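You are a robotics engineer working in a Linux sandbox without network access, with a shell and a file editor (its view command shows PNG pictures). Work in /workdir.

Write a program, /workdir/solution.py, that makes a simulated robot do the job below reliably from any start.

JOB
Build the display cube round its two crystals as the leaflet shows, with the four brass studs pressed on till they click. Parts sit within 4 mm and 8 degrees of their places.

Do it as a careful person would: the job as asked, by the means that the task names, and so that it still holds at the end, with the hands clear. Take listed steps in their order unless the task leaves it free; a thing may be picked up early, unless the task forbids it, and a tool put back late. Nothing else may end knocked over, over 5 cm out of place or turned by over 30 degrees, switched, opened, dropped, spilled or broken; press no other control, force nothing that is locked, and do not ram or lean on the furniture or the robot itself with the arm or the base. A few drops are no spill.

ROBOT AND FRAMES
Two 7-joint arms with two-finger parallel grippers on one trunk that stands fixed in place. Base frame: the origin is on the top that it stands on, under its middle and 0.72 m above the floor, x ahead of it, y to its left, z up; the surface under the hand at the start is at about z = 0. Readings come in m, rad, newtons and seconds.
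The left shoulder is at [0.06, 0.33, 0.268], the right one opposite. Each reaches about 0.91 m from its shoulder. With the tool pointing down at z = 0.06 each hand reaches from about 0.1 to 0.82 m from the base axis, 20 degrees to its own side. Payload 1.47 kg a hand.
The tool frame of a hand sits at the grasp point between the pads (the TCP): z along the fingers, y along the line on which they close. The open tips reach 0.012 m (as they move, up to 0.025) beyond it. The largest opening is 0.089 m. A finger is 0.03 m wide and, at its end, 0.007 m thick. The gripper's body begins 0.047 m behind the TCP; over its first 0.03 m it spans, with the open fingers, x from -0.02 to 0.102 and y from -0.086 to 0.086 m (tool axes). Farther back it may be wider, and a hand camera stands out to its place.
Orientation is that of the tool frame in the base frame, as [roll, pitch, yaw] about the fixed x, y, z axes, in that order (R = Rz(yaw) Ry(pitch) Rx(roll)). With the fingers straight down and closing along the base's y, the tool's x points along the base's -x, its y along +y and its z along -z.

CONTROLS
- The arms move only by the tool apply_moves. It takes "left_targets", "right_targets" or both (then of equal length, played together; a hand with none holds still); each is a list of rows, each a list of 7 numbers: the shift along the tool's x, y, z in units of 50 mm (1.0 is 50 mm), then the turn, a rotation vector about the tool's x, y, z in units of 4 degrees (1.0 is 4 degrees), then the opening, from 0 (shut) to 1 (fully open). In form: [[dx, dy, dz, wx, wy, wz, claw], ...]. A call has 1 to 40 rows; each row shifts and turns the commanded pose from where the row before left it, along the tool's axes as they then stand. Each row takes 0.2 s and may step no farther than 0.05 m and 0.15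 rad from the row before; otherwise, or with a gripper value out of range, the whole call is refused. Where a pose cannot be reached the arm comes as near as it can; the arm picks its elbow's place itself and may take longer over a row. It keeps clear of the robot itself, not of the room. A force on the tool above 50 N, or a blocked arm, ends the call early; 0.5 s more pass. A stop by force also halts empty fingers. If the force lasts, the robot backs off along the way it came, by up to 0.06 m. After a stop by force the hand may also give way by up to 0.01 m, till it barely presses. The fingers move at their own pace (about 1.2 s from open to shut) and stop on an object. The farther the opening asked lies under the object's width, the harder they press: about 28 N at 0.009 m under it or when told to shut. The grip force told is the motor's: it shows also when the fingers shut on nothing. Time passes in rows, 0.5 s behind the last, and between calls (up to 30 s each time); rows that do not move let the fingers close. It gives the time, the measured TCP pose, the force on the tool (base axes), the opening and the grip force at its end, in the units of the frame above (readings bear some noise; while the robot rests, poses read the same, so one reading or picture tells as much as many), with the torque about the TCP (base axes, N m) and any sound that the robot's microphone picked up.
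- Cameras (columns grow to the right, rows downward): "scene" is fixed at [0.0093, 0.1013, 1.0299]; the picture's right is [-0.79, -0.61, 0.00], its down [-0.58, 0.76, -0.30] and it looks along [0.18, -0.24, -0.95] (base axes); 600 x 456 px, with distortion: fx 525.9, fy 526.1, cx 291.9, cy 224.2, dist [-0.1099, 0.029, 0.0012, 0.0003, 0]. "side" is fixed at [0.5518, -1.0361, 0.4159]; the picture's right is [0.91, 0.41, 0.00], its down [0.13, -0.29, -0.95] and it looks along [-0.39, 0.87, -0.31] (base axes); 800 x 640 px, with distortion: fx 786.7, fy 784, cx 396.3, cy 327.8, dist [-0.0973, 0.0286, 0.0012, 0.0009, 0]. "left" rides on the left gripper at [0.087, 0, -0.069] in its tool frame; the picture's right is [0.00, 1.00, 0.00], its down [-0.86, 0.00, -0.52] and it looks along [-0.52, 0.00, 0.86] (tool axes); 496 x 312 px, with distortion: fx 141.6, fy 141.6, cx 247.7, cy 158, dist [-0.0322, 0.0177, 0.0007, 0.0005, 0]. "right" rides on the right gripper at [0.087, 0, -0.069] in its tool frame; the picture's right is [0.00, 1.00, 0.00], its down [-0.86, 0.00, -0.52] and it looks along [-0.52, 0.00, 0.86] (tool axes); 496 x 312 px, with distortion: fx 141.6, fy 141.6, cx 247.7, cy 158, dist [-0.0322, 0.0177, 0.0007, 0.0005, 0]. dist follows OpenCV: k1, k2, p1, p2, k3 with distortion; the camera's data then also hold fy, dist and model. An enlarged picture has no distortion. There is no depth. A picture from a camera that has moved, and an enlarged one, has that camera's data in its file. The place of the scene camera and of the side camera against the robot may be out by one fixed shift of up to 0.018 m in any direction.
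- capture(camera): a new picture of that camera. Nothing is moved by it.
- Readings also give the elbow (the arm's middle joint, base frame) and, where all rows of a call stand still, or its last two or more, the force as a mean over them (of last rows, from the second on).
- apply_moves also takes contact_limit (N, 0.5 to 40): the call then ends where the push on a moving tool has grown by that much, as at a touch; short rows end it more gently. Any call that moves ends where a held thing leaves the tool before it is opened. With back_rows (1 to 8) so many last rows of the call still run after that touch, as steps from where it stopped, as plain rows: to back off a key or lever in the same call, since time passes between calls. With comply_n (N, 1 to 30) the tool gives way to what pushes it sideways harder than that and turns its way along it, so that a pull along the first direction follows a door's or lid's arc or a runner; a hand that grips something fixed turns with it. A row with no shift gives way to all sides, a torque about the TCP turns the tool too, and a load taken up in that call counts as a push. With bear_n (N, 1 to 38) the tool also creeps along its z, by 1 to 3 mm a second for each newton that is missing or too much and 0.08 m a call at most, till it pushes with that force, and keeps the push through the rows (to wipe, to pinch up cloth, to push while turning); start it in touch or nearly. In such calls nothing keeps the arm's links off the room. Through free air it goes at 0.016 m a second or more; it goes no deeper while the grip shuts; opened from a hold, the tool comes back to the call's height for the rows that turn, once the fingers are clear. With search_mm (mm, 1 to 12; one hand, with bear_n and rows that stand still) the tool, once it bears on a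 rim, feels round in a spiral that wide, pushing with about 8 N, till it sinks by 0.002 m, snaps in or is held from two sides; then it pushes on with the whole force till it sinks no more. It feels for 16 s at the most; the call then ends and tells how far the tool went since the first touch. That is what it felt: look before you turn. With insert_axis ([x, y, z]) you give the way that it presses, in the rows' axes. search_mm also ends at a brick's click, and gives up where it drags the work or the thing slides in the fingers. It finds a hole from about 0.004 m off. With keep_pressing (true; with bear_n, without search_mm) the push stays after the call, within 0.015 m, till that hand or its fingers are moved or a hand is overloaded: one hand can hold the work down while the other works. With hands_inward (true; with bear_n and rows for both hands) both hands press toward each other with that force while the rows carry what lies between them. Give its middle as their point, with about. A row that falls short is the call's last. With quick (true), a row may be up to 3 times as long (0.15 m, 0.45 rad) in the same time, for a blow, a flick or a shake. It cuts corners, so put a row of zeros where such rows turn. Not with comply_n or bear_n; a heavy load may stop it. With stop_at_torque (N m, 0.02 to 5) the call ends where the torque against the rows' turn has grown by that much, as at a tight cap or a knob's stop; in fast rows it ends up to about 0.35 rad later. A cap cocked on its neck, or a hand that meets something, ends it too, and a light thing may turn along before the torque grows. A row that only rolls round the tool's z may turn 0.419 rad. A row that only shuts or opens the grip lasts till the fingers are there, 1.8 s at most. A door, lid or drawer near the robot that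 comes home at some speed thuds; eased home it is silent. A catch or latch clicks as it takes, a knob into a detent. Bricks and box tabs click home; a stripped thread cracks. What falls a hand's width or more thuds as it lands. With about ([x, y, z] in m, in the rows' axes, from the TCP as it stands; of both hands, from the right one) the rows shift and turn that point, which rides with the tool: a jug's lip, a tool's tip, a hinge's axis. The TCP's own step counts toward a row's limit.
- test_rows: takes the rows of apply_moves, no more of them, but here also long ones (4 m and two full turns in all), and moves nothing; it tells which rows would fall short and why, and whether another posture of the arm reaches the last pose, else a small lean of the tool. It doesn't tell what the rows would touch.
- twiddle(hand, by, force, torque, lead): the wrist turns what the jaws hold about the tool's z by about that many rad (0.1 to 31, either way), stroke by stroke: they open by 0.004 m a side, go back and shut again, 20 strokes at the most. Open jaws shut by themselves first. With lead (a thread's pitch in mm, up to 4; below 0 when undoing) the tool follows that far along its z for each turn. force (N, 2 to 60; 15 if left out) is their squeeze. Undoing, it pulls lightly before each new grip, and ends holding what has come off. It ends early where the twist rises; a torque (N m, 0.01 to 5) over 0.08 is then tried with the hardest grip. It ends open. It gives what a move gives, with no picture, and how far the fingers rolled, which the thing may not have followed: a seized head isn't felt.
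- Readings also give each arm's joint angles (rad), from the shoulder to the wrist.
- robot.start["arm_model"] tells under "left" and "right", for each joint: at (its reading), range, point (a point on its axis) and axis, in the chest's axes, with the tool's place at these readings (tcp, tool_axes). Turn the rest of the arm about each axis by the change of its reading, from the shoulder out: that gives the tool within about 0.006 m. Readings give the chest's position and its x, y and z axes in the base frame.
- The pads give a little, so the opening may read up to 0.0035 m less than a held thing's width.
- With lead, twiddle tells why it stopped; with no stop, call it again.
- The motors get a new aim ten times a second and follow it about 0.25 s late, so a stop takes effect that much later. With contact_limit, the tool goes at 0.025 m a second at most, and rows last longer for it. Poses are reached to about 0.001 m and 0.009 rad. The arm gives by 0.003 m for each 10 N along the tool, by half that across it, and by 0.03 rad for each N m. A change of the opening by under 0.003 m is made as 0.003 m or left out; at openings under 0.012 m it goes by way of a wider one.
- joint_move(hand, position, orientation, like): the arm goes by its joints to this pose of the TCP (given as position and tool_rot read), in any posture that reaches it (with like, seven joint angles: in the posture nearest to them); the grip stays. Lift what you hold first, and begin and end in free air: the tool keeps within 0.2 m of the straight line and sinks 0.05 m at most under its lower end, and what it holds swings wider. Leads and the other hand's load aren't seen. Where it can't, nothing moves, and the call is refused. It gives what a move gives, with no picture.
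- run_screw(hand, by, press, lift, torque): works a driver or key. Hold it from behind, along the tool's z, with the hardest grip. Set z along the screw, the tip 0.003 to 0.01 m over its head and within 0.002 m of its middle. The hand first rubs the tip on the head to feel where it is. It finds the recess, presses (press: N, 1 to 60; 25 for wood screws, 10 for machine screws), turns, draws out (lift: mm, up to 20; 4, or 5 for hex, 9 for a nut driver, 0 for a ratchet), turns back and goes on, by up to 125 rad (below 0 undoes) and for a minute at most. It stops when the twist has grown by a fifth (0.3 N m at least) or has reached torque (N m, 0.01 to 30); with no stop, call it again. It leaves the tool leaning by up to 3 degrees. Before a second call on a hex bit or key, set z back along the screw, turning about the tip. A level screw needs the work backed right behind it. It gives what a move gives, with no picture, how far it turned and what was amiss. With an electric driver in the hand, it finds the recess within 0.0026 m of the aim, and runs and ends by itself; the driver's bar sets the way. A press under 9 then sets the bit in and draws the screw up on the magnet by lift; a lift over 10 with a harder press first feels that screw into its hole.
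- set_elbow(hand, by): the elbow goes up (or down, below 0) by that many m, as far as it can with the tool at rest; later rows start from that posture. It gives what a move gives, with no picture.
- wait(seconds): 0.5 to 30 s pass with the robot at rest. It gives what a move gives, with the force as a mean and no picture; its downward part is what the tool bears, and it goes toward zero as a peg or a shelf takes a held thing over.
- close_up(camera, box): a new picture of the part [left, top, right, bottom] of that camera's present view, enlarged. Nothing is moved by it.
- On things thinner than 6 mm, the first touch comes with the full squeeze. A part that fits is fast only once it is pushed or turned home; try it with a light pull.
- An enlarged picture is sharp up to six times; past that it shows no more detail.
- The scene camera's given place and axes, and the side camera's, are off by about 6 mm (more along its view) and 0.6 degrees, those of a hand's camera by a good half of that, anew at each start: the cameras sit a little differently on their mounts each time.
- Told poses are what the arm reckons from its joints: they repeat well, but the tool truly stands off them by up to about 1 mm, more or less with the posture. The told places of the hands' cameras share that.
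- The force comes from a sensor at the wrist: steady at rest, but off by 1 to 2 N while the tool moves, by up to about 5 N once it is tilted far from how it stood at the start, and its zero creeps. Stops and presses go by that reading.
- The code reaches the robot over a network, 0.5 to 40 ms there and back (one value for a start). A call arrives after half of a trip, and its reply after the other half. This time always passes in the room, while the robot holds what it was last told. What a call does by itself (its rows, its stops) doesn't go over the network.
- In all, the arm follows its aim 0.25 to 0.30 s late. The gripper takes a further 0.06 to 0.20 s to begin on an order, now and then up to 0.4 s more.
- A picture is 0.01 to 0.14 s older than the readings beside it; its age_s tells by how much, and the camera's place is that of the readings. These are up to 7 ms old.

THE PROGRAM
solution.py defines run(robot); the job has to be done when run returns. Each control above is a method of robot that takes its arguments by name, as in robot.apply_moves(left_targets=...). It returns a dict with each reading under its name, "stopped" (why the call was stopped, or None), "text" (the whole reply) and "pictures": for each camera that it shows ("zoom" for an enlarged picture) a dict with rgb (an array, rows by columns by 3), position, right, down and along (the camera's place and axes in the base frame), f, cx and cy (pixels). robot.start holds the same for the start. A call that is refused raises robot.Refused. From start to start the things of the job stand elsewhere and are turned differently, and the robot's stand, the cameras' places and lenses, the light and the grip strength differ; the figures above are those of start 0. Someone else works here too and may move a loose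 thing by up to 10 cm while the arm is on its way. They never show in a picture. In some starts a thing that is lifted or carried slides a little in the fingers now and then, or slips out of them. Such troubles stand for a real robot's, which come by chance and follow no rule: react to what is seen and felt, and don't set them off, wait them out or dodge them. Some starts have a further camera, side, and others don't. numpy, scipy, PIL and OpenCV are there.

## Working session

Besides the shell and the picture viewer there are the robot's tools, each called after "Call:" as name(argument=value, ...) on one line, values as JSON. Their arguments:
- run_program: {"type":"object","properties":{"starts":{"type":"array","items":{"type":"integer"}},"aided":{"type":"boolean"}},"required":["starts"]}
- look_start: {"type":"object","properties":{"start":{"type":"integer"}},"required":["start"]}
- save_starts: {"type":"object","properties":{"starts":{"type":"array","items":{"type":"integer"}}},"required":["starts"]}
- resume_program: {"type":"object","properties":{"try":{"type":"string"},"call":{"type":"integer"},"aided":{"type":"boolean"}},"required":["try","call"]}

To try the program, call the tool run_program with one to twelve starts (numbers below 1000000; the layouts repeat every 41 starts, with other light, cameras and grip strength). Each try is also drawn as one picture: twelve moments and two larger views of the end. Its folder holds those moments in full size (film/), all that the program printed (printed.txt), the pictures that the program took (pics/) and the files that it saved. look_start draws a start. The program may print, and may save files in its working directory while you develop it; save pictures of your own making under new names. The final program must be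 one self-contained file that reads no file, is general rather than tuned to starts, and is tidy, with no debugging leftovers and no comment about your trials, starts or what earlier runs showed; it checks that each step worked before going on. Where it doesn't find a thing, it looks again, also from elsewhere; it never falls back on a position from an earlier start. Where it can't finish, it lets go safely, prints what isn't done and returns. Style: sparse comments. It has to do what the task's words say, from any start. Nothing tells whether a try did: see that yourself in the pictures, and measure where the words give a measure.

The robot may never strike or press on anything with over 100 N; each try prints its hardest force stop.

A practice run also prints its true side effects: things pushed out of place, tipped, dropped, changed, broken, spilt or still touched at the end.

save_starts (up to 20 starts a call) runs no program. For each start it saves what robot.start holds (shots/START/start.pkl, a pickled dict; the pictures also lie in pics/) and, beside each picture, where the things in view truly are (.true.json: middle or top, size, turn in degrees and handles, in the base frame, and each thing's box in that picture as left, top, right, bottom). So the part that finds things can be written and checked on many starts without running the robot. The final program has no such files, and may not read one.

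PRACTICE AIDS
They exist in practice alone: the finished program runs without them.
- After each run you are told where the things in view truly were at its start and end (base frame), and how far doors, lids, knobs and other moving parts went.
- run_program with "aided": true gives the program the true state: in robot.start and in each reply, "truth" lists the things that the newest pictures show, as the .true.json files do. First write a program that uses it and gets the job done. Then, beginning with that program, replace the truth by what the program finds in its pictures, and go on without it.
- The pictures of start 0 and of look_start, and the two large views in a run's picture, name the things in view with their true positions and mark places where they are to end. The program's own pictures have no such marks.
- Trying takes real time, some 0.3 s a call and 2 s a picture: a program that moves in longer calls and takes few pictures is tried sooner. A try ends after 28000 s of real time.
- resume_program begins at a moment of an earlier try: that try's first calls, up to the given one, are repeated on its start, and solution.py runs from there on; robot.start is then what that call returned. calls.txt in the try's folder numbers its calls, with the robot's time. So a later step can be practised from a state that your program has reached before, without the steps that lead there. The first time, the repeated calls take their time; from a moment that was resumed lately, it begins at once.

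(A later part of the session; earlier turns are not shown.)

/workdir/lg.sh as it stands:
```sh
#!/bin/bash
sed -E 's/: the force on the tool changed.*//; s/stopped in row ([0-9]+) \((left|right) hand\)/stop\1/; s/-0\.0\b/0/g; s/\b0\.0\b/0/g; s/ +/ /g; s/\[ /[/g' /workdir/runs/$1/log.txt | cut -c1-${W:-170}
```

Call:
run_program(starts=[105,108,109,111,113,115,116,119,120,121])

```text
start 105: the program ran to its end; ended at 857 s after 611 calls; force stops 0; side effects: none; picture: runs/031_start105/film.png
truly, at the start (base frame, m): cube plinth middle [0.287, 0.127, 0.02], turned -93.0 degrees; tall crystal middle [0.127, 0.193, 0.035], turned 31.0 degrees; squat crystal middle [0.406, 0.161, 0.022], turned 20.0 degrees; mirror pane middle [0.408, 0.365, 0.066], turned -106.0 degrees; side pane middle [0.275, 0.445, 0.065], turned -106.0 degrees; side pane middle [0.252, 0.368, 0.065], turned -106.0 degrees; chrome clip middle [0.45, 0.019, 0.015], turned -87.0 degrees; chrome clip middle [-0.016, -0.204, 0.015], turned -19.0 degrees; chrome clip middle [0.144, 0.028, 0.015], turned -75.0 degrees; chrome clip middle [0.168, -0.054, 0.015], turned -128.0 degrees; top pane middle [0.381, -0.154, 0.014], turned 95.0 degrees; brass stud middle [0.185, 0.013, 0.008], turned 33.0 degrees; brass stud middle [0.169, -0.206, 0.008], turned 127.0 degrees; brass stud middle [0.273, -0.172, 0.008], turned 135.0 degrees; brass stud middle [0.185, 0.162, 0.008], turned -38.0 degrees; display cube leaflet middle [0.587, 0.115, 0.133], turned -91.0 degrees
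truly, at the end (base frame, m): cube plinth middle [0.287, 0.127, 0.02], turned -93.0 degrees; tall crystal middle [0.28, 0.159, 0.053], turned 119.0 degrees; squat crystal middle [0.277, 0.097, 0.04], turned 107.0 degrees; mirror pane middle [0.343, 0.124, 0.074], turned -93.0 degrees; side pane middle [0.283, 0.049, 0.073], turned 87.0 degrees; side pane middle [0.291, 0.205, 0.073], turned -93.0 degrees; chrome clip middle [0.259, 0.207, 0.133], turned 87.0 degrees; chrome clip middle [0.251, 0.051, 0.133], turned 87.0 degrees; chrome clip middle [0.315, 0.048, 0.133], turned -93.0 degrees; chrome clip middle [0.322, 0.203, 0.133], turned -93.0 degrees; top pane middle [0.288, 0.126, 0.148], turned 88.0 degrees; brass stud middle [0.259, 0.207, 0.147], turned 91.0 degrees; brass stud middle [0.251, 0.051, 0.147], turned 155.0 degrees; brass stud middle [0.315, 0.048, 0.147], turned 162.0 degrees; brass stud middle [0.322, 0.203, 0.147], turned 48.0 degrees; short branch middle [0.232, -0.668, 0.037], turned 90.0 degrees
the cube is built

start 108: the program ran to its end; ended at 874 s after 611 calls; force stops 0; side effects: none; picture: runs/031_start108/film.png
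truly, at the start (base frame, m): cube plinth middle [0.294, 0.3, 0.02], turned -111.0 degrees; tall crystal middle [0.461, 0.099, 0.035], turned 94.0 degrees; squat crystal middle [0.434, 0.243, 0.022], turned 67.0 degrees; mirror pane middle [0.32, 0.625, 0.066], turned -64.0 degrees; side pane middle [0.168, 0.594, 0.065], turned -64.0 degrees; side pane middle [0.203, 0.523, 0.065], turned -64.0 degrees; chrome clip middle [0.127, 0.194, 0.015], turned 175.0 degrees; chrome clip middle [0.264, 0.139, 0.015], turned 57.0 degrees; chrome clip middle [0.214, 0.148, 0.015], turned -65.0 degrees; chrome clip middle [0.267, 0.05, 0.015], turned 126.0 degrees; top pane middle [0.461, -0.06, 0.014], turned -44.0 degrees; brass stud middle [0.333, 0.158, 0.008], turned -94.0 degrees; brass stud middle [0.107, -0.016, 0.008], turned 66.0 degrees; brass stud middle [0.438, 0.17, 0.008], turned 164.0 degrees; brass stud middle [0.308, 0.032, 0.008], turned -113.0 degrees; pane holder middle [0.23, 0.581, 0.014], turned -64.0 degrees
truly, at the end (base frame, m): cube plinth middle [0.294, 0.3, 0.02], turned -111.0 degrees; tall crystal middle [0.297, 0.332, 0.053], turned -16.0 degrees; squat crystal middle [0.275, 0.274, 0.04], turned 77.0 degrees; mirror pane middle [0.346, 0.28, 0.074], turned -111.0 degrees; side pane middle [0.267, 0.227, 0.073], turned -111.0 degrees; side pane middle [0.321, 0.373, 0.073], turned -111.0 degrees; chrome clip middle [0.297, 0.215, 0.133], turned 69.0 degrees; chrome clip middle [0.291, 0.385, 0.133], turned 69.0 degrees; chrome clip middle [0.237, 0.238, 0.133], turned 70.0 degrees; chrome clip middle [0.351, 0.362, 0.133], turned -111.0 degrees; top pane middle [0.293, 0.301, 0.148], turned -110.0 degrees; brass stud middle [0.237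, 0.238, 0.147], turned 124.0 degrees; brass stud middle [0.297, 0.215, 0.147], turned 137.0 degrees; brass stud middle [0.291, 0.385, 0.147], turned -95.0 degrees; brass stud middle [0.351, 0.362, 0.147], turned -44.0 degrees; short branch middle [0.232, -0.552, 0.037], turned -90.0 degrees
the cube is built

start 109: the program ran to its end; ended at 1079 s after 732 calls; force stops 0; side effects: none; picture: runs/031_start109/film.png
truly, at the start (base frame, m): cube plinth middle [0.265, -0.174, 0.02], turned -87.0 degrees; tall crystal middle [0.401, -0.254, 0.035], turned -32.0 degrees; squat crystal middle [0.394, -0.08, 0.022], turned 95.0 degrees; mirror pane middle [0.31, 0.153, 0.066], turned -73.0 degrees; side pane middle [0.154, 0.148, 0.065], turned -73.0 degrees; side pane middle [0.177, 0.071, 0.065], turned -73.0 degrees; chrome clip middle [0.085, -0.095, 0.015], turned 161.0 degrees; chrome clip middle [0.179, -0.518, 0.015], turned -165.0 degrees; chrome clip middle [0.057, -0.454, 0.015], turned -171.0 degrees; chrome clip middle [0.148, -0.19, 0.015], turned -67.0 degrees; top pane middle [0.365, -0.39, 0.014], turned -91.0 degrees; brass stud middle [0.002, -0.458, 0.008], turned -5.0 degrees; brass stud middle [0.389, -0.128, 0.008], turned 103.0 degrees; brass stud middle [0.183, -0.377, 0.008], turned -108.0 degrees; brass stud middle [0.089, -0.179, 0.008], turned 126.0 degrees; display cube leaflet middle [0.541, -0.151, 0.133], turned -90.0 degrees
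truly, at the end (base frame, m): cube plinth middle [0.265, -0.174, 0.02], turned -87.0 degrees; tall crystal middle [0.255, -0.143, 0.053], turned 61.0 degrees; squat crystal middle [0.258, -0.206, 0.04], turned 128.0 degrees; mirror pane middle [0.32, -0.171, 0.074], turned -87.0 degrees; side pane middle [0.268, -0.252, 0.073], turned -87.0 degrees; side pane middle [0.261, -0.096, 0.073], turned -88.0 degrees; chrome clip middle [0.23, -0.097, 0.133], turned 92.0 degrees; chrome clip middle [0.237, -0.253, 0.133], turned -87.0 degrees; chrome clip middle [0.3, -0.25, 0.133], turned -88.0 degrees; chrome clip middle [0.293, -0.095, 0.133], turned -87.0 degrees; top pane middle [0.265, -0.174, 0.148], turned -88.0 degrees; brass stud middle [0.3, -0.25, 0.147], turned 93.0 degrees; brass stud middle [0.293, -0.095, 0.147], turned 106.0 degrees; brass stud middle [0.237, -0.253, 0.147], turned -13.0 degrees; brass stud middle [0.23, -0.097, 0.147], turned -171.0 degrees
the cube is built

start 111: the program ran to its end; ended at 823 s after 575 calls; force stops 0; side effects: none; picture: runs/031_start111/film.png
truly, at the start (base frame, m): cube plinth middle [0.33, -0.026, 0.02], turned -90.0 degrees; tall crystal middle [0.17, 0.001, 0.035], turned 101.0 degrees; squat crystal middle [0.443, 0.058, 0.022], turned -8.0 degrees; mirror pane middle [0.369, 0.253, 0.066], turned -114.0 degrees; side pane middle [0.248, 0.35, 0.065], turned -114.0 degrees; side pane middle [0.216, 0.276, 0.065], turned -114.0 degrees; chrome clip middle [0.201, 0.123, 0.015], turned -171.0 degrees; chrome clip middle [0.149, -0.203, 0.015], turned -66.0 degrees; chrome clip middle [0.24, -0.385, 0.015], turned 137.0 degrees; chrome clip middle [0.229, -0.173, 0.015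], turned 119.0 degrees; top pane middle [0.42, -0.286, 0.014], turned 88.0 degrees; brass stud middle [0.199, -0.068, 0.008], turned -74.0 degrees; brass stud middle [0.286, -0.186, 0.008], turned -83.0 degrees; brass stud middle [0.445, -0.132, 0.008], turned -110.0 degrees; display cube leaflet middle [0.596, 0.0, 0.133], turned -90.0 degrees; pane holder middle [0.277, 0.293, 0.014], turned -114.0 degrees
truly, at the end (base frame, m): cube plinth middle [0.33, -0.026, 0.02], turned -90.0 degrees; tall crystal middle [0.322, 0.005, 0.053], turned 41.0 degrees; squat crystal middle [0.321, -0.057, 0.04], turned -98.0 degrees; mirror pane middle [0.386, -0.027, 0.074], turned -90.0 degrees; side pane middle [0.329, -0.104, 0.073], turned 90.0 degrees; side pane middle [0.33, 0.052, 0.073], turned -90.0 degrees; chrome clip middle [0.298, 0.052, 0.133], turned 89.0 degrees; chrome clip middle [0.297, -0.104, 0.133], turned 90.0 degrees; chrome clip middle [0.362, -0.104, 0.133], turned 89.0 degrees; chrome clip middle [0.361, 0.052, 0.133], turned 90.0 degrees; top pane middle [0.33, -0.026, 0.148], turned 90.0 degrees; brass stud middle [0.298, 0.052, 0.147], turned -74.0 degrees; brass stud middle [0.297, -0.104, 0.147], turned 167.0 degrees; brass stud middle [0.362, -0.104, 0.147], turned -82.0 degrees; brass stud middle [0.361, 0.052, 0.147], turned -80.0 degrees; short branch middle [0.232, -0.768, 0.037], turned 90.0 degrees
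the cube is built

start 113: the program ran to its end; ended at 900 s after 616 calls; force stops 0; side effects: none; picture: runs/031_start113/film.png
truly, at the start (base frame, m): cube plinth middle [0.214, 0.117, 0.02], turned -117.0 degrees; tall crystal middle [0.413, -0.089, 0.035], turned 81.0 degrees; squat crystal middle [0.483, 0.334, 0.022], turned 119.0 degrees; mirror pane middle [0.401, 0.394, 0.066], turned -87.0 degrees; side pane middle [0.249, 0.428, 0.065], turned -87.0 degrees; side pane middle [0.253, 0.348, 0.065], turned -87.0 degrees; chrome clip middle [0.403, 0.095, 0.015], turned 147.0 degrees; chrome clip middle [0.253, -0.206, 0.015], turned 174.0 degrees; chrome clip middle [0.171, -0.329, 0.015], turned -4.0 degrees; chrome clip middle [0.145, -0.213, 0.015], turned -10.0 degrees; top pane middle [0.382, -0.212, 0.014], turned -180.0 degrees; brass stud middle [0.202, -0.1, 0.008], turned 38.0 degrees; brass stud middle [0.218, -0.159, 0.008], turned 140.0 degrees; brass stud middle [0.267, -0.062, 0.008], turned -145.0 degrees; brass stud middle [0.075, -0.113, 0.008], turned 71.0 degrees; display cube leaflet middle [0.561, 0.079, 0.133], turned -91.0 degrees
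truly, at the end (base frame, m): cube plinth middle [0.214, 0.117, 0.02], turned -117.0 degrees; tall crystal middle [0.222, 0.149, 0.053], turned -36.0 degrees; squat crystal middle [0.194, 0.094, 0.04], turned 92.0 degrees; mirror pane middle [0.265, 0.092, 0.074], turned -117.0 degrees; side pane middle [0.179, 0.048, 0.073], turned -117.0 degrees; side pane middle [0.25, 0.186, 0.073], turned -117.0 degrees; chrome clip middle [0.222, 0.201, 0.133], turned 63.0 degrees; chrome clip middle [0.279, 0.172, 0.133], turned 63.0 degrees; chrome clip middle [0.207, 0.033, 0.133], turned -117.0 degrees; chrome clip middle [0.15, 0.063, 0.133], turned -118.0 degrees; top pane middle [0.215, 0.118, 0.148], turned -118.0 degrees; brass stud middle [0.279, 0.172, 0.147], turned 71.0 degrees; brass stud middle [0.207, 0.033, 0.147], turned 140.0 degrees; brass stud middle [0.222, 0.201, 0.147], turned 128.0 degrees; brass stud middle [0.15, 0.063, 0.147], turned -17.0 degrees; short branch middle [0.232, -0.668, 0.037], turned 90.0 degrees
the cube is built

start 115: the program ran to its end; ended at 974 s after 670 calls; force stops 0; side effects: none; picture: runs/031_start115/film.png
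truly, at the start (base frame, m): cube plinth middle [0.235, 0.092, 0.02], turned 167.0 degrees; tall crystal middle [0.208, -0.227, 0.035], turned -90.0 degrees; squat crystal middle [0.409, 0.203, 0.022], turned -174.0 degrees; mirror pane middle [0.394, 0.34, 0.066], turned -94.0 degrees; side pane middle [0.247, 0.39, 0.065], turned -94.0 degrees; side pane middle [0.242, 0.31, 0.065], turned -94.0 degrees; chrome clip middle [0.364, -0.276, 0.015], turned 109.0 degrees; chrome clip middle [0.238, -0.185, 0.015], turned -88.0 degrees; chrome clip middle [0.378, 0.04, 0.015], turned 26.0 degrees; chrome clip middle [0.195, -0.322, 0.015], turned -140.0 degrees; top pane middle [0.375, -0.119, 0.014], turned 179.0 degrees; brass stud middle [0.458, -0.029, 0.008], turned 162.0 degrees; brass stud middle [0.086, -0.018, 0.008], turned 68.0 degrees; brass stud middle [0.38, -0.015, 0.008], turned -19.0 degrees; brass stud middle [0.249, -0.138, 0.008], turned -126.0 degrees; display cube leaflet middle [0.596, 0.1, 0.133], turned -90.0 degrees
truly, at the end (base frame, m): cube plinth middle [0.235, 0.092, 0.02], turned 167.0 degrees; tall crystal middle [0.267, 0.094, 0.053], turned -163.0 degrees; squat crystal middle [0.208, 0.107, 0.04], turned 113.0 degrees; mirror pane middle [0.222, 0.038, 0.074], turned 167.0 degrees; side pane middle [0.159, 0.11, 0.073], turned 167.0 degrees; side pane middle [0.311, 0.075, 0.073], turned -13.0 degrees; chrome clip middle [0.166, 0.141, 0.133], turned -13.0 degrees; chrome clip middle [0.319, 0.106, 0.133], turned -13.0 degrees; chrome clip middle [0.304, 0.044, 0.133], turned -13.0 degrees; chrome clip middle [0.152, 0.079, 0.133], turned -13.0 degrees; top pane middle [0.235, 0.092, 0.148], turned 167.0 degrees; brass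 stud middle [0.319, 0.106, 0.147], turned -180.0 degrees; brass stud middle [0.152, 0.079, 0.147], turned 177.0 degrees; brass stud middle [0.304, 0.044, 0.147], turned -3.0 degrees; brass stud middle [0.166, 0.141, 0.147], turned -170.0 degrees; short branch middle [0.232, -0.668, 0.037], turned 90.0 degrees
the cube is built

start 116: the program ran to its end; ended at 902 s after 634 calls; force stops 0; side effects: none; picture: runs/031_start116/film.png
truly, at the start (base frame, m): cube plinth middle [0.312, 0.0, 0.02], turned -90.0 degrees; tall crystal middle [0.456, -0.12, 0.035], turned -153.0 degrees; squat crystal middle [0.454, -0.003, 0.022], turned -163.0 degrees; mirror pane middle [0.426, 0.285, 0.066], turned -79.0 degrees; side pane middle [0.271, 0.296, 0.065], turned -79.0 degrees; side pane middle [0.286, 0.218, 0.065], turned -79.0 degrees; chrome clip middle [0.133, -0.242, 0.015], turned -19.0 degrees; chrome clip middle [0.216, -0.024, 0.015], turned -64.0 degrees; chrome clip middle [0.137, -0.039, 0.015], turned 176.0 degrees; chrome clip middle [0.096, -0.016, 0.015], turned -147.0 degrees; top pane middle [0.3, -0.218, 0.014], turned -82.0 degrees; brass stud middle [0.265, -0.381, 0.008], turned -48.0 degrees; brass stud middle [0.406, -0.162, 0.008], turned 84.0 degrees; brass stud middle [0.466, -0.069, 0.008], turned 16.0 degrees; brass stud middle [0.065, -0.065, 0.008], turned 136.0 degrees; display cube leaflet middle [0.596, 0.0, 0.133], turned -90.0 degrees
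truly, at the end (base frame, m): cube plinth middle [0.312, 0.0, 0.02], turned -90.0 degrees; tall crystal middle [0.304, 0.03, 0.053], turned -123.0 degrees; squat crystal middle [0.304, -0.031, 0.04], turned 135.0 degrees; mirror pane middle [0.368, 0.001, 0.074], turned -90.0 degrees; side pane middle [0.312, -0.078, 0.073], turned -90.0 degrees; side pane middle [0.312, 0.078, 0.073], turned -90.0 degrees; chrome clip middle [0.345, -0.078, 0.133], turned -90.0 degrees; chrome clip middle [0.344, 0.078, 0.133], turned -90.0 degrees; chrome clip middle [0.281, 0.078, 0.133], turned -90.0 degrees; chrome clip middle [0.281, -0.078, 0.133], turned -90.0 degrees; top pane middle [0.312, -0.001, 0.148], turned -90.0 degrees; brass stud middle [0.281, -0.078, 0.147], turned 10.0 degrees; brass stud middle [0.344, 0.078, 0.147], turned 113.0 degrees; brass stud middle [0.281, 0.078, 0.147], turned 15.0 degrees; brass stud middle [0.345, -0.078, 0.147], turned -133.0 degrees; short branch middle [0.232, -0.768, 0.037], turned 90.0 degrees
the cube is built

start 119: the program ran to its end; ended at 1475 s after 973 calls; force stops 0; side effects: none; picture: runs/031_start119/film.png
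truly, at the start (base frame, m): cube plinth middle [0.349, -0.079, 0.02], turned 69.0 degrees; tall crystal middle [0.336, 0.086, 0.035], turned 123.0 degrees; squat crystal middle [0.199, -0.127, 0.022], turned -57.0 degrees; mirror pane middle [0.36, 0.277, 0.066], turned -93.0 degrees; side pane middle [0.212, 0.325, 0.065], turned -93.0 degrees; side pane middle [0.208, 0.245, 0.065], turned -93.0 degrees; chrome clip middle [0.056, -0.101, 0.015], turned -105.0 degrees; chrome clip middle [0.142, -0.179, 0.015], turned -166.0 degrees; chrome clip middle [0.275, -0.243, 0.015], turned 20.0 degrees; chrome clip middle [0.277, 0.07, 0.015], turned 55.0 degrees; top pane middle [0.393, -0.323, 0.014], turned -91.0 degrees; brass stud middle [0.194, 0.013, 0.008], turned 106.0 degrees; brass stud middle [0.209, -0.302, 0.008], turned 38.0 degrees; brass stud middle [0.266, -0.4, 0.008], turned -168.0 degrees; brass stud middle [0.235, -0.236, 0.008], turned -122.0 degrees; display cube leaflet middle [0.586, -0.016, 0.133], turned -92.0 degrees
truly, at the end (base frame, m): cube plinth middle [0.349, -0.079, 0.02], turned 69.0 degrees; tall crystal middle [0.344, -0.11, 0.053], turned 133.0 degrees; squat crystal middle [0.368, -0.052, 0.04], turned 11.0 degrees; mirror pane middle [0.297, -0.058, 0.074], turned -111.0 degrees; side pane middle [0.377, -0.006, 0.073], turned -111.0 degrees; side pane middle [0.321, -0.151, 0.073], turned -111.0 degrees; chrome clip middle [0.35, -0.162, 0.133], turned 68.0 degrees; chrome clip middle [0.407, -0.017, 0.133], turned 69.0 degrees; chrome clip middle [0.347, 0.006, 0.133], turned -111.0 degrees; chrome clip middle [0.291, -0.139, 0.133], turned 68.0 degrees; top pane middle [0.349, -0.078, 0.148], turned -111.0 degrees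; brass stud middle [0.35, -0.162, 0.147], turned 114.0 degrees; brass stud middle [0.407, -0.017, 0.147], turned -96.0 degrees; brass stud middle [0.347, 0.006, 0.147], turned 23.0 degrees; brass stud middle [0.291, -0.139, 0.147], turned -147.0 degrees; short branch middle [0.232, -0.768, 0.037], turned 90.0 degrees
the cube is built

start 120: the program ran to its end; ended at 912 s after 631 calls; force stops 0; side effects: none; picture: runs/031_start120/film.png
truly, at the start (base frame, m): cube plinth middle [0.322, 0.114, 0.02], turned -82.0 degrees; tall crystal middle [0.422, -0.286, 0.035], turned -25.0 degrees; squat crystal middle [0.449, 0.145, 0.022], turned 62.0 degrees; mirror pane middle [0.428, 0.385, 0.066], turned -86.0 degrees; side pane middle [0.276, 0.416, 0.065], turned -86.0 degrees; side pane middle [0.281, 0.336, 0.065], turned -86.0 degrees; chrome clip middle [0.467, 0.071, 0.015], turned -127.0 degrees; chrome clip middle [0.259, -0.021, 0.015], turned 127.0 degrees; chrome clip middle [0.114, 0.043, 0.015], turned -168.0 degrees; chrome clip middle [0.528, -0.149, 0.015], turned -127.0 degrees; top pane middle [0.387, -0.132, 0.014], turned -93.0 degrees; brass stud middle [0.203, -0.094, 0.008], turned 96.0 degrees; brass stud middle [0.176, 0.106, 0.008], turned -33.0 degrees; brass stud middle [0.437, 0.017, 0.008], turned 132.0 degrees; brass stud middle [0.25, -0.085, 0.008], turned 45.0 degrees; pane holder middle [0.328, 0.379, 0.014], turned -86.0 degrees
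truly, at the end (base frame, m): cube plinth middle [0.322, 0.114, 0.02], turned -82.0 degrees; tall crystal middle [0.309, 0.143, 0.053], turned 21.0 degrees; squat crystal middle [0.317, 0.082, 0.04], turned 10.0 degrees; mirror pane middle [0.377, 0.122, 0.074], turned -82.0 degrees; side pane middle [0.332, 0.037, 0.073], turned 98.0 degrees; side pane middle [0.311, 0.192, 0.073], turned -82.0 degrees; chrome clip middle [0.342, 0.196, 0.133], turned 98.0 degrees; chrome clip middle [0.28, 0.187, 0.133], turned -82.0 degrees; chrome clip middle [0.364, 0.041, 0.133], turned -82.0 degrees; chrome clip middle [0.3, 0.032, 0.133], turned 98.0 degrees; top pane middle [0.321, 0.115, 0.148], turned -82.0 degrees; brass stud middle [0.3, 0.032, 0.147], turned 104.0 degrees; brass stud middle [0.28, 0.187, 0.147], turned -54.0 degrees; brass stud middle [0.364, 0.041, 0.147], turned -65.0 degrees; brass stud middle [0.342, 0.196, 0.147], turned 82.0 degrees; short branch middle [0.232, -0.668, 0.037], turned 90.0 degrees
the cube is built

start 121: the program ran to its end; ended at 835 s after 572 calls; force stops 0; side effects: none; picture: runs/031_start121/film.png
truly, at the start (base frame, m): cube plinth middle [0.232, 0.121, 0.02], turned 11.0 degrees; tall crystal middle [0.466, 0.0, 0.035], turned -99.0 degrees; squat crystal middle [0.409, 0.155, 0.022], turned -74.0 degrees; mirror pane middle [0.421, 0.359, 0.066], turned -96.0 degrees; side pane middle [0.276, 0.416, 0.065], turned -96.0 degrees; side pane middle [0.267, 0.336, 0.065], turned -96.0 degrees; chrome clip middle [0.317, -0.221, 0.015], turned -155.0 degrees; chrome clip middle [0.313, -0.139, 0.015], turned 169.0 degrees; chrome clip middle [0.064, 0.081, 0.015], turned -28.0 degrees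; chrome clip middle [0.403, 0.03, 0.015], turned -91.0 degrees; top pane middle [0.464, -0.233, 0.014], turned 136.0 degrees; brass stud middle [0.344, -0.01, 0.008], turned 83.0 degrees; brass stud middle [0.229, -0.146, 0.008], turned -78.0 degrees; brass stud middle [0.104, -0.16, 0.008], turned -17.0 degrees; brass stud middle [0.241, -0.09, 0.008], turned -176.0 degrees; display cube leaflet middle [0.596, 0.1, 0.133], turned -90.0 degrees
truly, at the end (base frame, m): cube plinth middle [0.232, 0.121, 0.02], turned 11.0 degrees; tall crystal middle [0.203, 0.106, 0.053], turned -88.0 degrees; squat crystal middle [0.263, 0.118, 0.04], turned -63.0 degrees; mirror pane middle [0.221, 0.176, 0.074], turned 11.0 degrees; side pane middle [0.309, 0.136, 0.073], turned -169.0 degrees; side pane middle [0.155, 0.105, 0.073], turned -169.0 degrees; chrome clip middle [0.303, 0.167, 0.133], turned -169.0 degrees; chrome clip middle [0.162, 0.074, 0.133], turned 11.0 degrees; chrome clip middle [0.315, 0.104, 0.133], turned -169.0 degrees; chrome clip middle [0.149, 0.137, 0.133], turned 11.0 degrees; top pane middle [0.232, 0.121, 0.148], turned -169.0 degrees; brass stud middle [0.162, 0.074, 0.147], turned 124.0 degrees; brass stud middle [0.303, 0.167, 0.147], turned -37.0 degrees; brass stud middle [0.315, 0.104, 0.147], turned -6.0 degrees; brass stud middle [0.149, 0.137, 0.147], turned 16.0 degrees; short branch middle [0.232, -0.668, 0.037], turned 90.0 degrees
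the cube is built
```

```bash
cd /workdir && cat ev.sh && ./ev.sh 031 2>&1 | head -120
```

```text
#!/bin/bash
# events of a run
W=${W:-150} /workdir/lg.sh $1 | grep -E "INJECT|DROPPED|LOST|TROUBLE|TRUTH|examine|shove|stood|MISSED|felt|^pick.*(relay|[1-9][0-9]+ (left|right))|guess" | awk '{if ($0!=p) print; p=$0}'
sed: can't read /workdir/runs/031/log.txt: No such file or directory
```

View /workdir/runs/031_start119/film.png

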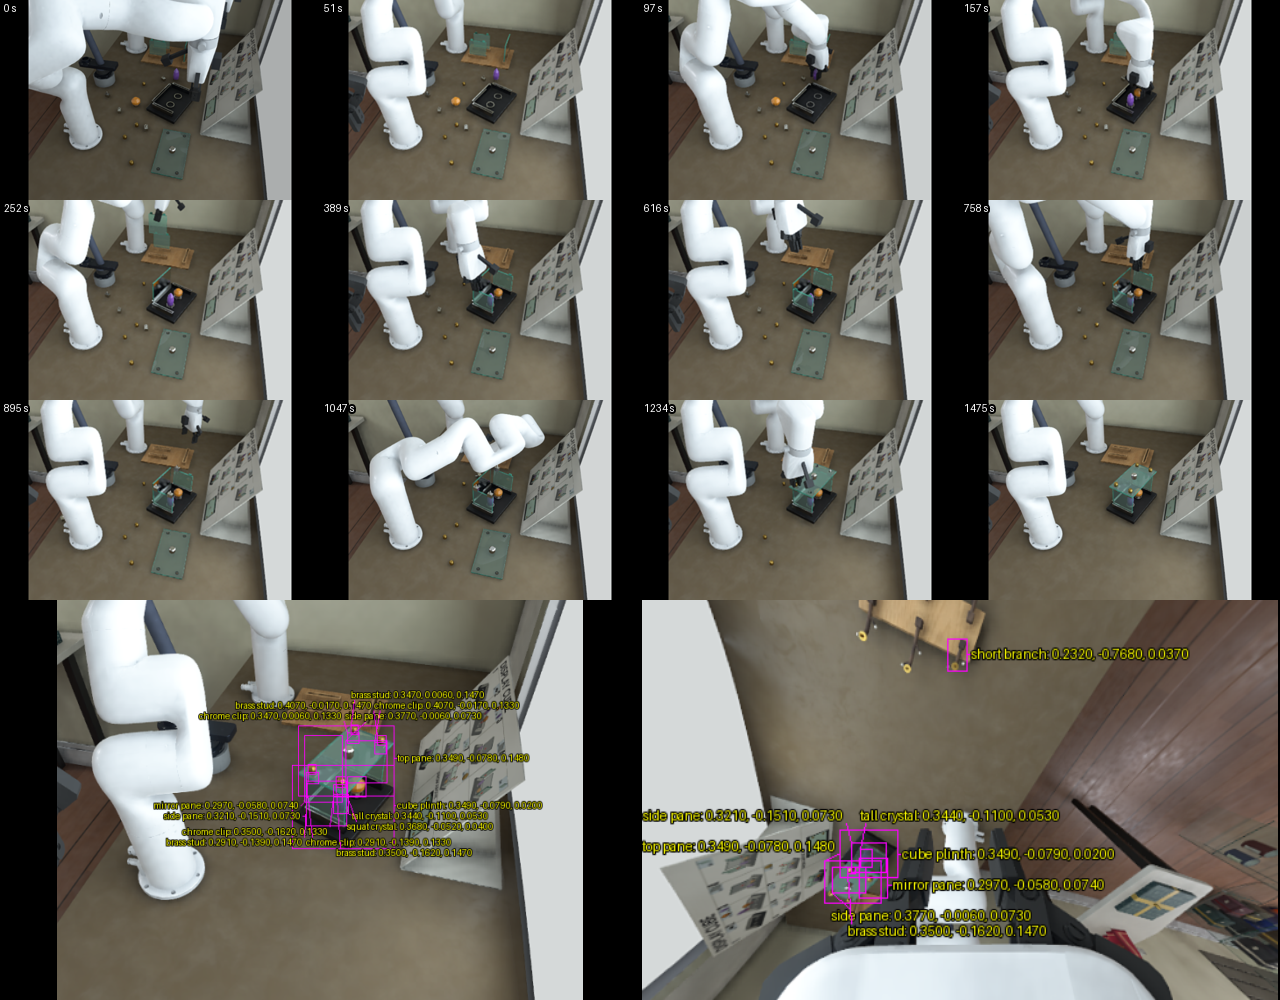

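```bash
cd /workdir && for d in runs/031_*; do echo "== $d"; ./ev.sh $(basename $d); done 2>&1 | cut -c1-150 | head -120
```

```text
== runs/031_start105
pick stud 0 right -0.2 0.016 0.016 relay [] 91.5
pick tall crystal 0 right -0.35 0.0285 0.016 relay [] 122.1
 felt [0.0211 0.0266] -4.5 
pick clip 0 left 0 0.005 0.016 relay [] 499.1
pick clip 0 left 0.35 0.0132 0.016 relay [] 563.0
== runs/031_start108
 felt [0.0199 0.0199] 0 
pick clip 0 right 0 0.0132 0.016 relay [] 426.3
pick clip 0 right 0.5 0.0132 0.016 relay [] 496.5
pick stud 0 left -0.35 0.016 0.016 relay [] 704.8
pick stud 0 right -0.35 0.016 0.016 relay [] 795.3
== runs/031_start109
pick clip 0 right -0.65 0.02 0.016 relay [] 384.4
pick clip 0 right -0.5 0.0132 0.016 relay [] 473.3
pick clip 0 right -0.5 0.0132 0.016 relay [] 480.1
 MISSED
pick clip 0 right 0.65 0.0132 0.016 relay [] 621.8
TROUBLE the right arm finds no way
pick clip 0 right -0.65 0.0132 0.016 relay [] 621.8
TROUBLE the right arm finds no way
pick clip 0 right 0.95 0.0132 0.016 relay [] 621.8
TROUBLE the right arm finds no way
pick clip 0 right -0.65 0.005 0.016 relay [] 621.8
pick stud 0 right -0.65 0.016 0.016 relay [] 874.6
pick stud 0 right -0.65 0.016 0.016 relay [] 957.7
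TROUBLE the right arm finds no way
pick stud 0 right 0.65 0.016 0.016 relay [] 961.3
TROUBLE the right arm finds no way
pick stud 0 right 0.8 0.016 0.016 relay [] 961.3
== runs/031_start111
 felt [0.0266 0.0267] -0.1 
pick clip 0 left -0.35 0.0132 0.016 relay [] 475.1
pick stud 0 right -0.65 0.016 0.016 relay [] 730.1
== runs/031_start113
TROUBLE the squat crystal can't be brought to its place
TROUBLE the left arm finds no way
pick clip 0 left -0.35 0.0132 0.016 relay [] 527.5
pick clip 0 left -0.5 0.02 0.016 relay [] 582.0
== runs/031_start115
pick tall crystal 0 left -0.35 0.0285 0.016 relay [] 104.9
 felt [0.0197 0.0195] 0.1 
pick clip 0 left -0.5 0.02 0.016 relay [] 568.0
 MISSED
pick stud 0 right -0.65 0.016 0.016 relay [] 895.4
== runs/031_start116
pick clip 0 right 0 0.005 0.016 relay [] 349.5
pick clip 0 right -0.35 0.005 0.016 relay [] 418.4
pick clip 0 left -0.35 0.0132 0.016 relay [] 479.8
 DROPPED clip [444.9 -280.8 88.4 | -179.9 0.1 89.3] stop6: the held thing left the tool; the commanded pose is now the measured one
LOST the clip is not where it was
 TRUTH clip []
 examine clip [(0, 0.03), (90, 0.03), (90, 0.02)] [443.1 -297.6 0 | 0 0 75.8] 
 guess 0.4 90 [446.4 -315.7 0 | 0 0 78.5] 
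 examine clip [(0, 0.33), (90, 0.57), (90, 0.28)] [447.8 -315.1 0 | 0 0 75.4] 
pick clip 90 right 0 0.02 0.016 relay [np.float64(1.08)] 564.3
 stood [-0.1 -0.2 -0.2 | -0.1 -0.1 0] [0. 0.4 1. ] stop16
LOST the clip is not where it was
 TRUTH clip []
 examine clip [(0, 0.62), (90, 0.17), (90, 0.21)] [446.4 -272.4 0 | 0 0 89.0] 
pick stud 0 left -0.5 0.016 0.016 relay [] 826.0
== runs/031_start119
 felt [0.0199 0.02 ] -0.1 
 MISSED
TROUBLE the clip doesn't go in
pick clip 0 left -0.35 0.0132 0.016 relay [] 771.5
 DROPPED clip [-7.9 -232.6 174.4 | -155.4 15.9 129.0] stopped (left hand): the held thing left the tool; the commanded pose is now the measured one
LOST the clip is not where it was
 TRUTH clip []
 examine clip [(0, 0), (90, 0), (90, 0)] [-13.0 -247.3 0 | 0 0 -124.0] 
 guess 0.35 90 [-73.0 -272.8 0 | 0 0 -138.1] 
TROUBLE the left arm finds no way
 examine clip [(0, 0), (90, 0), (90, 0)] [-16.5 -246.7 0 | 0 0 -114.9] 
 guess 0.4 0 [360.0 318.1 10.0 | 0 0 -8.6] 
 examine clip [(0, 0.19), (90, 0.11), (90, 0.14)] [358.9 323.0 10.0 | 0 0 -87.0] 
 guess 0.37 90 [-72.6 -273.8 0 | 0 0 -134.8] 
 examine clip [(0, 0.43), (90, 0.5), (90, 0.23)] [-71.7 -274.9 0 | 0 0 -135.6] 
pick clip 90 left 1.08 0.02 0.009 relay [np.float64(0)] 929.2
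TROUBLE the left arm finds no way
pick clip 90 left 0.9000000000000001 0.02 0.016 relay [np.float64(0)] 957.9
TROUBLE the left arm finds no way
pick clip 90 left 0.9000000000000001 0.02 0.016 relay [np.float64(0)] 963.0
TROUBLE the left arm finds no way
pick clip 90 right 0.9000000000000001 0.02 0.016 relay [np.float64(1.08)] 976.8
 stood [0.1 -0.3 0.6 | -0.1 -0.1 0.1] [-1. 0.7 1.2] stop15
LOST the clip is not where it was
 TRUTH clip []
 examine clip [(0, 0.26), (90, 0.43), (90, 0.18)] [251.5 95.4 0 | 0 0 30.6] 
pick clip 90 left 0 0.02 0.016 relay [np.float64(1.08)] 1056.6
 stood [-0.2 -0.4 -0.7 | 0 -0.1 0] [-1.3 0.2 0. ] stop16
LOST the clip is not where it was
 TRUTH clip []
 examine clip [(0, 0.57), (90, 0.09), (90, 0.09)] [262.4 100.8 0 | 0 0 -149.6] 
pick stud 0 left -0.35 0.016 0.016 relay [] 1365.5
== runs/031_start120
 felt [0.0219 0.0218] 0.1 
pick clip 0 right -0.35 0.02 0.016 relay [] 417.6
pick clip 0 left -0.2 0.005 0.016 relay [] 498.4
 DROPPED stud [436.8 16.9 90.2 | -180.0 11.5 -60.0] stop5: the held thing left the tool; the commanded pose is now the measured one
LOST the stud is not where it was
 TRUTH stud []
 examine stud [(0, 0.21), (49, 0.3), (90, 0.46), (118, 0.21), (180, 0.14)] [428.8 11.3 0 | 0 0 15.2] 
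shove stud left [428.8 11.3 0 | 0 0 15.2] [418.6 35.5 30.5 | 180.0 37.2 -70.0] [434.7 -3.5 30.5 | 180.0 37.2 -70.0]
 shoved [426.2 18.1 31.5 | 179.9 37.1 -69.9] [-0.1 0.8 -0.4] stop7
LOST the stud is not where it was
 TRUTH stud []
 examine stud [(0, 0.23), (49, 0.29), (90, 0.52), (118, 0.23), (180, 0.16)] [431.6 5.1 0 | 0 0 18.0] 
pick stud 90 left 0.18000000000000002 0.016 0.009 relay [np.float64(1.08)] 722.8
 stood [0.1 0.4 -0.6 | -0.1 0.1 0.1] [1.2 1.4 -0.1] stop17
LOST the stud is not where it was
 TRUTH stud []
 examine stud [(0, 0.65), (49, 0.25), (90, 0.25), (118, 0.23), (180, 0.24)] [384.8 -117.3 0 | 0 0 0] 
== runs/031_start121
pick clip 0 right 0 0.005 0.016 relay [] 498.3
pick stud 0 left -0.35 0.016 0.016 relay [] 761.7
```

```bash
cd /workdir && W=170 ./lg.sh 031_start119 | grep -n "" | sed -n '/^[0-9]*:pick clip/,$p' | awk 'NR<=130' | cut -c1-150
```

```text
126:pick clip 0 left 0.2 0.0132 0.016 [] 344.4
127: sight clip [274.6 -243.0 0 | 0 0 19.6] off [-0.3 0.2 0 | 0 0 -0.4] 0.59 0.71 
128: gap 0.0131 [-0.4 0. 0. ] [-0.3 -0.4 -0.3 | 0 0.1 0] None
129: grip [-0.4 0.5 0 | 0 0 0] 0.57 
130: lifted 0.0131 [-0.3 0.2 -0.6] None
131: measure plinth [0.3 -0.1 0 | 0 0 0] 0.93 
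132: load -1.5 0.83 0.0128 
133: load -1.7 0.81 0.0128 
134: measure side pane [-78.0 0.4 18.0 | 0 -0.4 179.9] 0.81 
135: at [-0.6 -0.5 3.3 | 0.3 -0.1 0] [0.2 0.4 1. ] 0.0128
136: load -1.7 0.81 0.0128 
137: at [-0.6 -0.5 3.3 | 0.3 -0.1 0] [0.2 0.4 1. ] 0.0128
138: bear [0.4 0.4 6.4] [0.5 -0.1 4.3]
139: bear [-0.5 0.1 6.4] [0.2 -0.3 6.7]
140: at [-0.2 0.3 3.4 | -0.5 0.1 -0.1] [0.4 0. 6.6] 0.0128
141: load -1.7 0.81 0.0128 
142: at [-0.2 0.3 3.4 | -0.5 0.1 -0.1] [0.4 0. 6.6] 0.0128
143: at [0.4 -1.7 3.1 | -0.3 0.2 -0.9] [-0.3 0.8 8.1] 0.0128
144: load -1.7 0.81 0.0128 
145: at [0.4 -1.7 3.1 | -0.3 0.2 -0.9] [-0.3 0.8 8.1] 0.0128
146: MISSED
147: load -1.7 0.82 0.0128 
148: load -1.7 0.82 0.0128 
149: measure side pane [-77.9 0.4 18.0 | 0 -0.1 180.0] 0.63 
150: at [0.7 -1.0 3.2 | 0 -0.2 1.0] [0.4 0.2 0.7] 0.0128
151: load -1.7 0.82 0.0128 
152: at [0.7 -1.0 3.2 | 0 -0.2 1.0] [0.4 0.2 0.7] 0.0128
153: bear [-0.1 -0.3 6.3] [0.7 0.1 4. ]
154: bear [0.1 -0.3 6.2] [0.4 0. 7.1]
155: at [-0.2 -0.2 3.2 | -0.1 -0.1 -0.3] [0.4 0.2 7. ] 0.0128
156: load -1.7 0.81 0.0128 
157: at [-0.2 -0.2 3.2 | -0.1 -0.1 -0.3] [0.4 0.2 7. ] 0.0128
158: at [-2.3 -1.7 3.0 | 0.2 0.1 -0.9] [0.5 0.8 7.4] 0.0128
159: load -1.7 0.8 0.0128 
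160: at [-2.3 -1.7 3.0 | 0.2 0.1 -0.9] [0.5 0.8 7.4] 0.0128
161: MISSED
162: load -1.7 0.8 0.0128 
163: load -1.7 0.79 0.0128 
164: measure side pane [-77.8 0.4 18.0 | 0 -0.3 -180.0] 0.73 
165: at [0.4 -1.4 3.2 | -0.1 -0.3 0.7] [0.2 0.2 0.9] 0.0128
166: load -1.7 0.79 0.0128 
167: at [0.4 -1.4 3.2 | -0.1 -0.3 0.7] [0.2 0.2 0.9] 0.0128
168: bear [0.2 -0.1 6.1] [-0.2 0.4 4.6]
169: bear [0.2 0. 6. ] [-0.3 0.3 7.4]
170: at [-0.1 -1.4 3.0 | 0.1 0.4 0.2] [-0.2 0.6 7.1] 0.0128
171: load -1.7 0.8 0.0128 
172: at [-0.1 -1.4 3.0 | 0.1 0.4 0.2] [-0.2 0.6 7.1] 0.0128
173: at [-0.1 -1.4 3.0 | 0.1 0.4 0.2] [-0.2 0.6 7.1] 0.0128
174: load -1.7 0.79 0.0128 
175: at [-0.1 -1.4 3.0 | 0.1 0.4 0.2] [-0.2 0.6 7.1] 0.0128
176: MISSED
177: load -1.7 0.79 0.0128 
178: load -1.7 0.8 0.0128 
179: measure side pane [-77.7 0.4 18.0 | 0 -1.2 179.9] 0.56 
180: at [0.4 0.8 3.1 | -0.1 0.5 0.4] [0.3 0.1 1. ] 0.0128
181: load -1.7 0.79 0.0128 
182: at [0.4 0.8 3.1 | -0.1 0.5 0.4] [0.3 0.1 1. ] 0.0128
183: bear [0.1 -0.8 6.2] [0.3 0. 4.8]
184: bear [-0. -0.9 6.2] [0.5 -0.1 7.5]
185: at [-0.8 0.9 3.2 | -0.1 -0.2 -0.1] [0.6 0.1 7.2] 0.0128
186: load -1.7 0.79 0.0128 
187: at [-0.8 0.9 3.2 | -0.1 -0.2 -0.1] [0.6 0.1 7.2] 0.0128
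188: at [-0.4 -1.1 3.0 | 0.2 0 -1.0] [0.3 0.5 7.1] 0.0128
189: load -1.7 0.79 0.0128 
190: at [-0.4 -1.1 3.0 | 0.2 0 -1.0] [0.3 0.5 7.1] 0.0128
191: MISSED
192: load -1.7 0.78 0.0128 
193: load -1.7 0.78 0.0128 
194: measure side pane [-77.7 0.4 18.0 | 0 -1.4 179.8] 0.51 
195: at [-0.4 -0.8 3.3 | -0.2 -0.1 0.9] [0. 0.3 0.8] 0.0128
196: load -1.7 0.78 0.0128 
197: at [-0.4 -0.8 3.3 | -0.2 -0.1 0.9] [0. 0.3 0.8] 0.0128
198: bear [-0.2 0.6 6.2] [0.6 -0.4 4.5]
199: bear [-0.3 0.5 6.1] [0.4 -0.2 7.5]
200: at [-1.0 0.6 3.1 | 0.2 0.2 0.1] [0.4 0.3 7.3] 0.0128
201: load -1.7 0.79 0.0128 
202: at [-1.0 0.6 3.1 | 0.2 0.2 0.1] [0.4 0.3 7.3] 0.0128
203: at [0.7 -1.3 2.9 | 0.4 -0.1 -1.0] [0. -0.2 7.3] 0.0128
204: load -1.7 0.77 0.0128 
205: at [0.7 -1.3 2.9 | 0.4 -0.1 -1.0] [0. -0.2 7.3] 0.0128
206: MISSED
207: load -1.7 0.76 0.0128 
208: load -1.7 0.75 0.0128 
209: measure side pane [-79.8 0.4 18.0 | 0 -1.5 179.8] 0.62 
210: at [0.3 -1.2 3.2 | -0.2 0 1.0] [0. 0.3 0.6] 0.0128
211: load -1.7 0.77 0.0128 
212: at [0.3 -1.2 3.2 | -0.2 0 1.0] [0. 0.3 0.6] 0.0128
213: bear [-0.6 0.7 6.2] [0.1 -0.1 4.5]
214: bear [-0.4 0.8 6.1] [0. -0.3 7.2]
215: at [1.9 0.5 3.1 | -0.2 0 0] [0.2 0. 7. ] 0.0128
216: load -1.7 0.76 0.0128 
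217: at [1.9 0.5 3.1 | -0.2 0 0] [0.2 0. 7. ] 0.0128
218: at [2.7 -1.7 2.9 | 0 0.1 -1.1] [-1.2 0.3 7.8] 0.0128
219: load -1.7 0.77 0.0128 
220: at [2.7 -1.7 2.9 | 0 0.1 -1.1] [-1.2 0.3 7.8] 0.0128
221: MISSED
222: load -1.7 0.76 0.0128 
223: load -1.7 0.77 0.0128 
224: measure side pane [-79.9 0.4 18.1 | 0 -1.3 179.8] 0.54 
225: at [-0.3 -2.4 3.2 | 0.1 -0.1 0] [0.1 0.1 0.5] 0.0128
226: load -1.7 0.78 0.0128 
227: at [-0.3 -2.4 3.2 | 0.1 -0.1 0] [0.1 0.1 0.5] 0.0128
228: bear [-0.4 -0.2 6.1] [-0.2 0. 4.4]
229: bear [-0.4 -0.2 6.1] [-0.5 0.5 8.5]
230: at [-0.5 -2.4 3.1 | -0.1 0.3 0.1] [-0.5 0.6 8.4] 0.0128
231: load -1.7 0.77 0.0128 
232: at [-0.5 -2.4 3.1 | -0.1 0.3 0.1] [-0.5 0.6 8.4] 0.0128
233: at [3.5 -0.5 2.8 | -0.4 0.2 -1.0] [0.7 -1.1 7.7] 0.0128
234: load -1.7 0.83 0.0128 
235: at [3.5 -0.5 2.8 | -0.4 0.2 -1.0] [0.7 -1.1 7.7] 0.0128
236: MISSED
237: load -1.7 0.82 0.0128 
238: load -1.7 0.83 0.0128 
239: measure side pane [-79.9 0.4 18.1 | 0 -1.3 180.0] 0.71 
240: at [-0.2 2.3 11.4 | 0 -0.2 1.1] [0.1 0.3 0.8] 0.0128
241: load -1.7 0.82 0.0128 
242: at [-0.2 2.3 11.4 | 0 -0.2 1.1] [0.1 0.3 0.8] 0.0128
243: bear [0.4 0.4 14.7] [-0.1 0. 4.7]
244: bear [0.4 0.4 14.6] [-0.5 -0.2 7.3]
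245: at [0.5 2.3 11.6 | -0.1 0.1 0.1] [-0.5 0.2 7.2] 0.0128
246: load -1.7 0.83 0.0128 
247: at [0.5 2.3 11.6 | -0.1 0.1 0.1] [-0.5 0.2 7.2] 0.0128
248: at [-0.2 -1.0 2.9 | 0.7 0.2 0] [0.2 0.4 1.1] 0.0128
249: load -1.7 0.82 0.0128 
250: at [-0.2 -1.0 2.9 | 0.7 0.2 0] [0.2 0.4 1.1] 0.0128
251: MISSED
252: load -1.7 0.82 0.0128 
253: load -1.7 0.83 0.0128 
254: measure side pane [-79.9 0.4 18.1 | 0 -1.2 179.9] 0.91 
255: at [-3.3 -0.7 11.5 | 0.1 -0.2 0.1] [0.4 0.4 0.5] 0.0128
```

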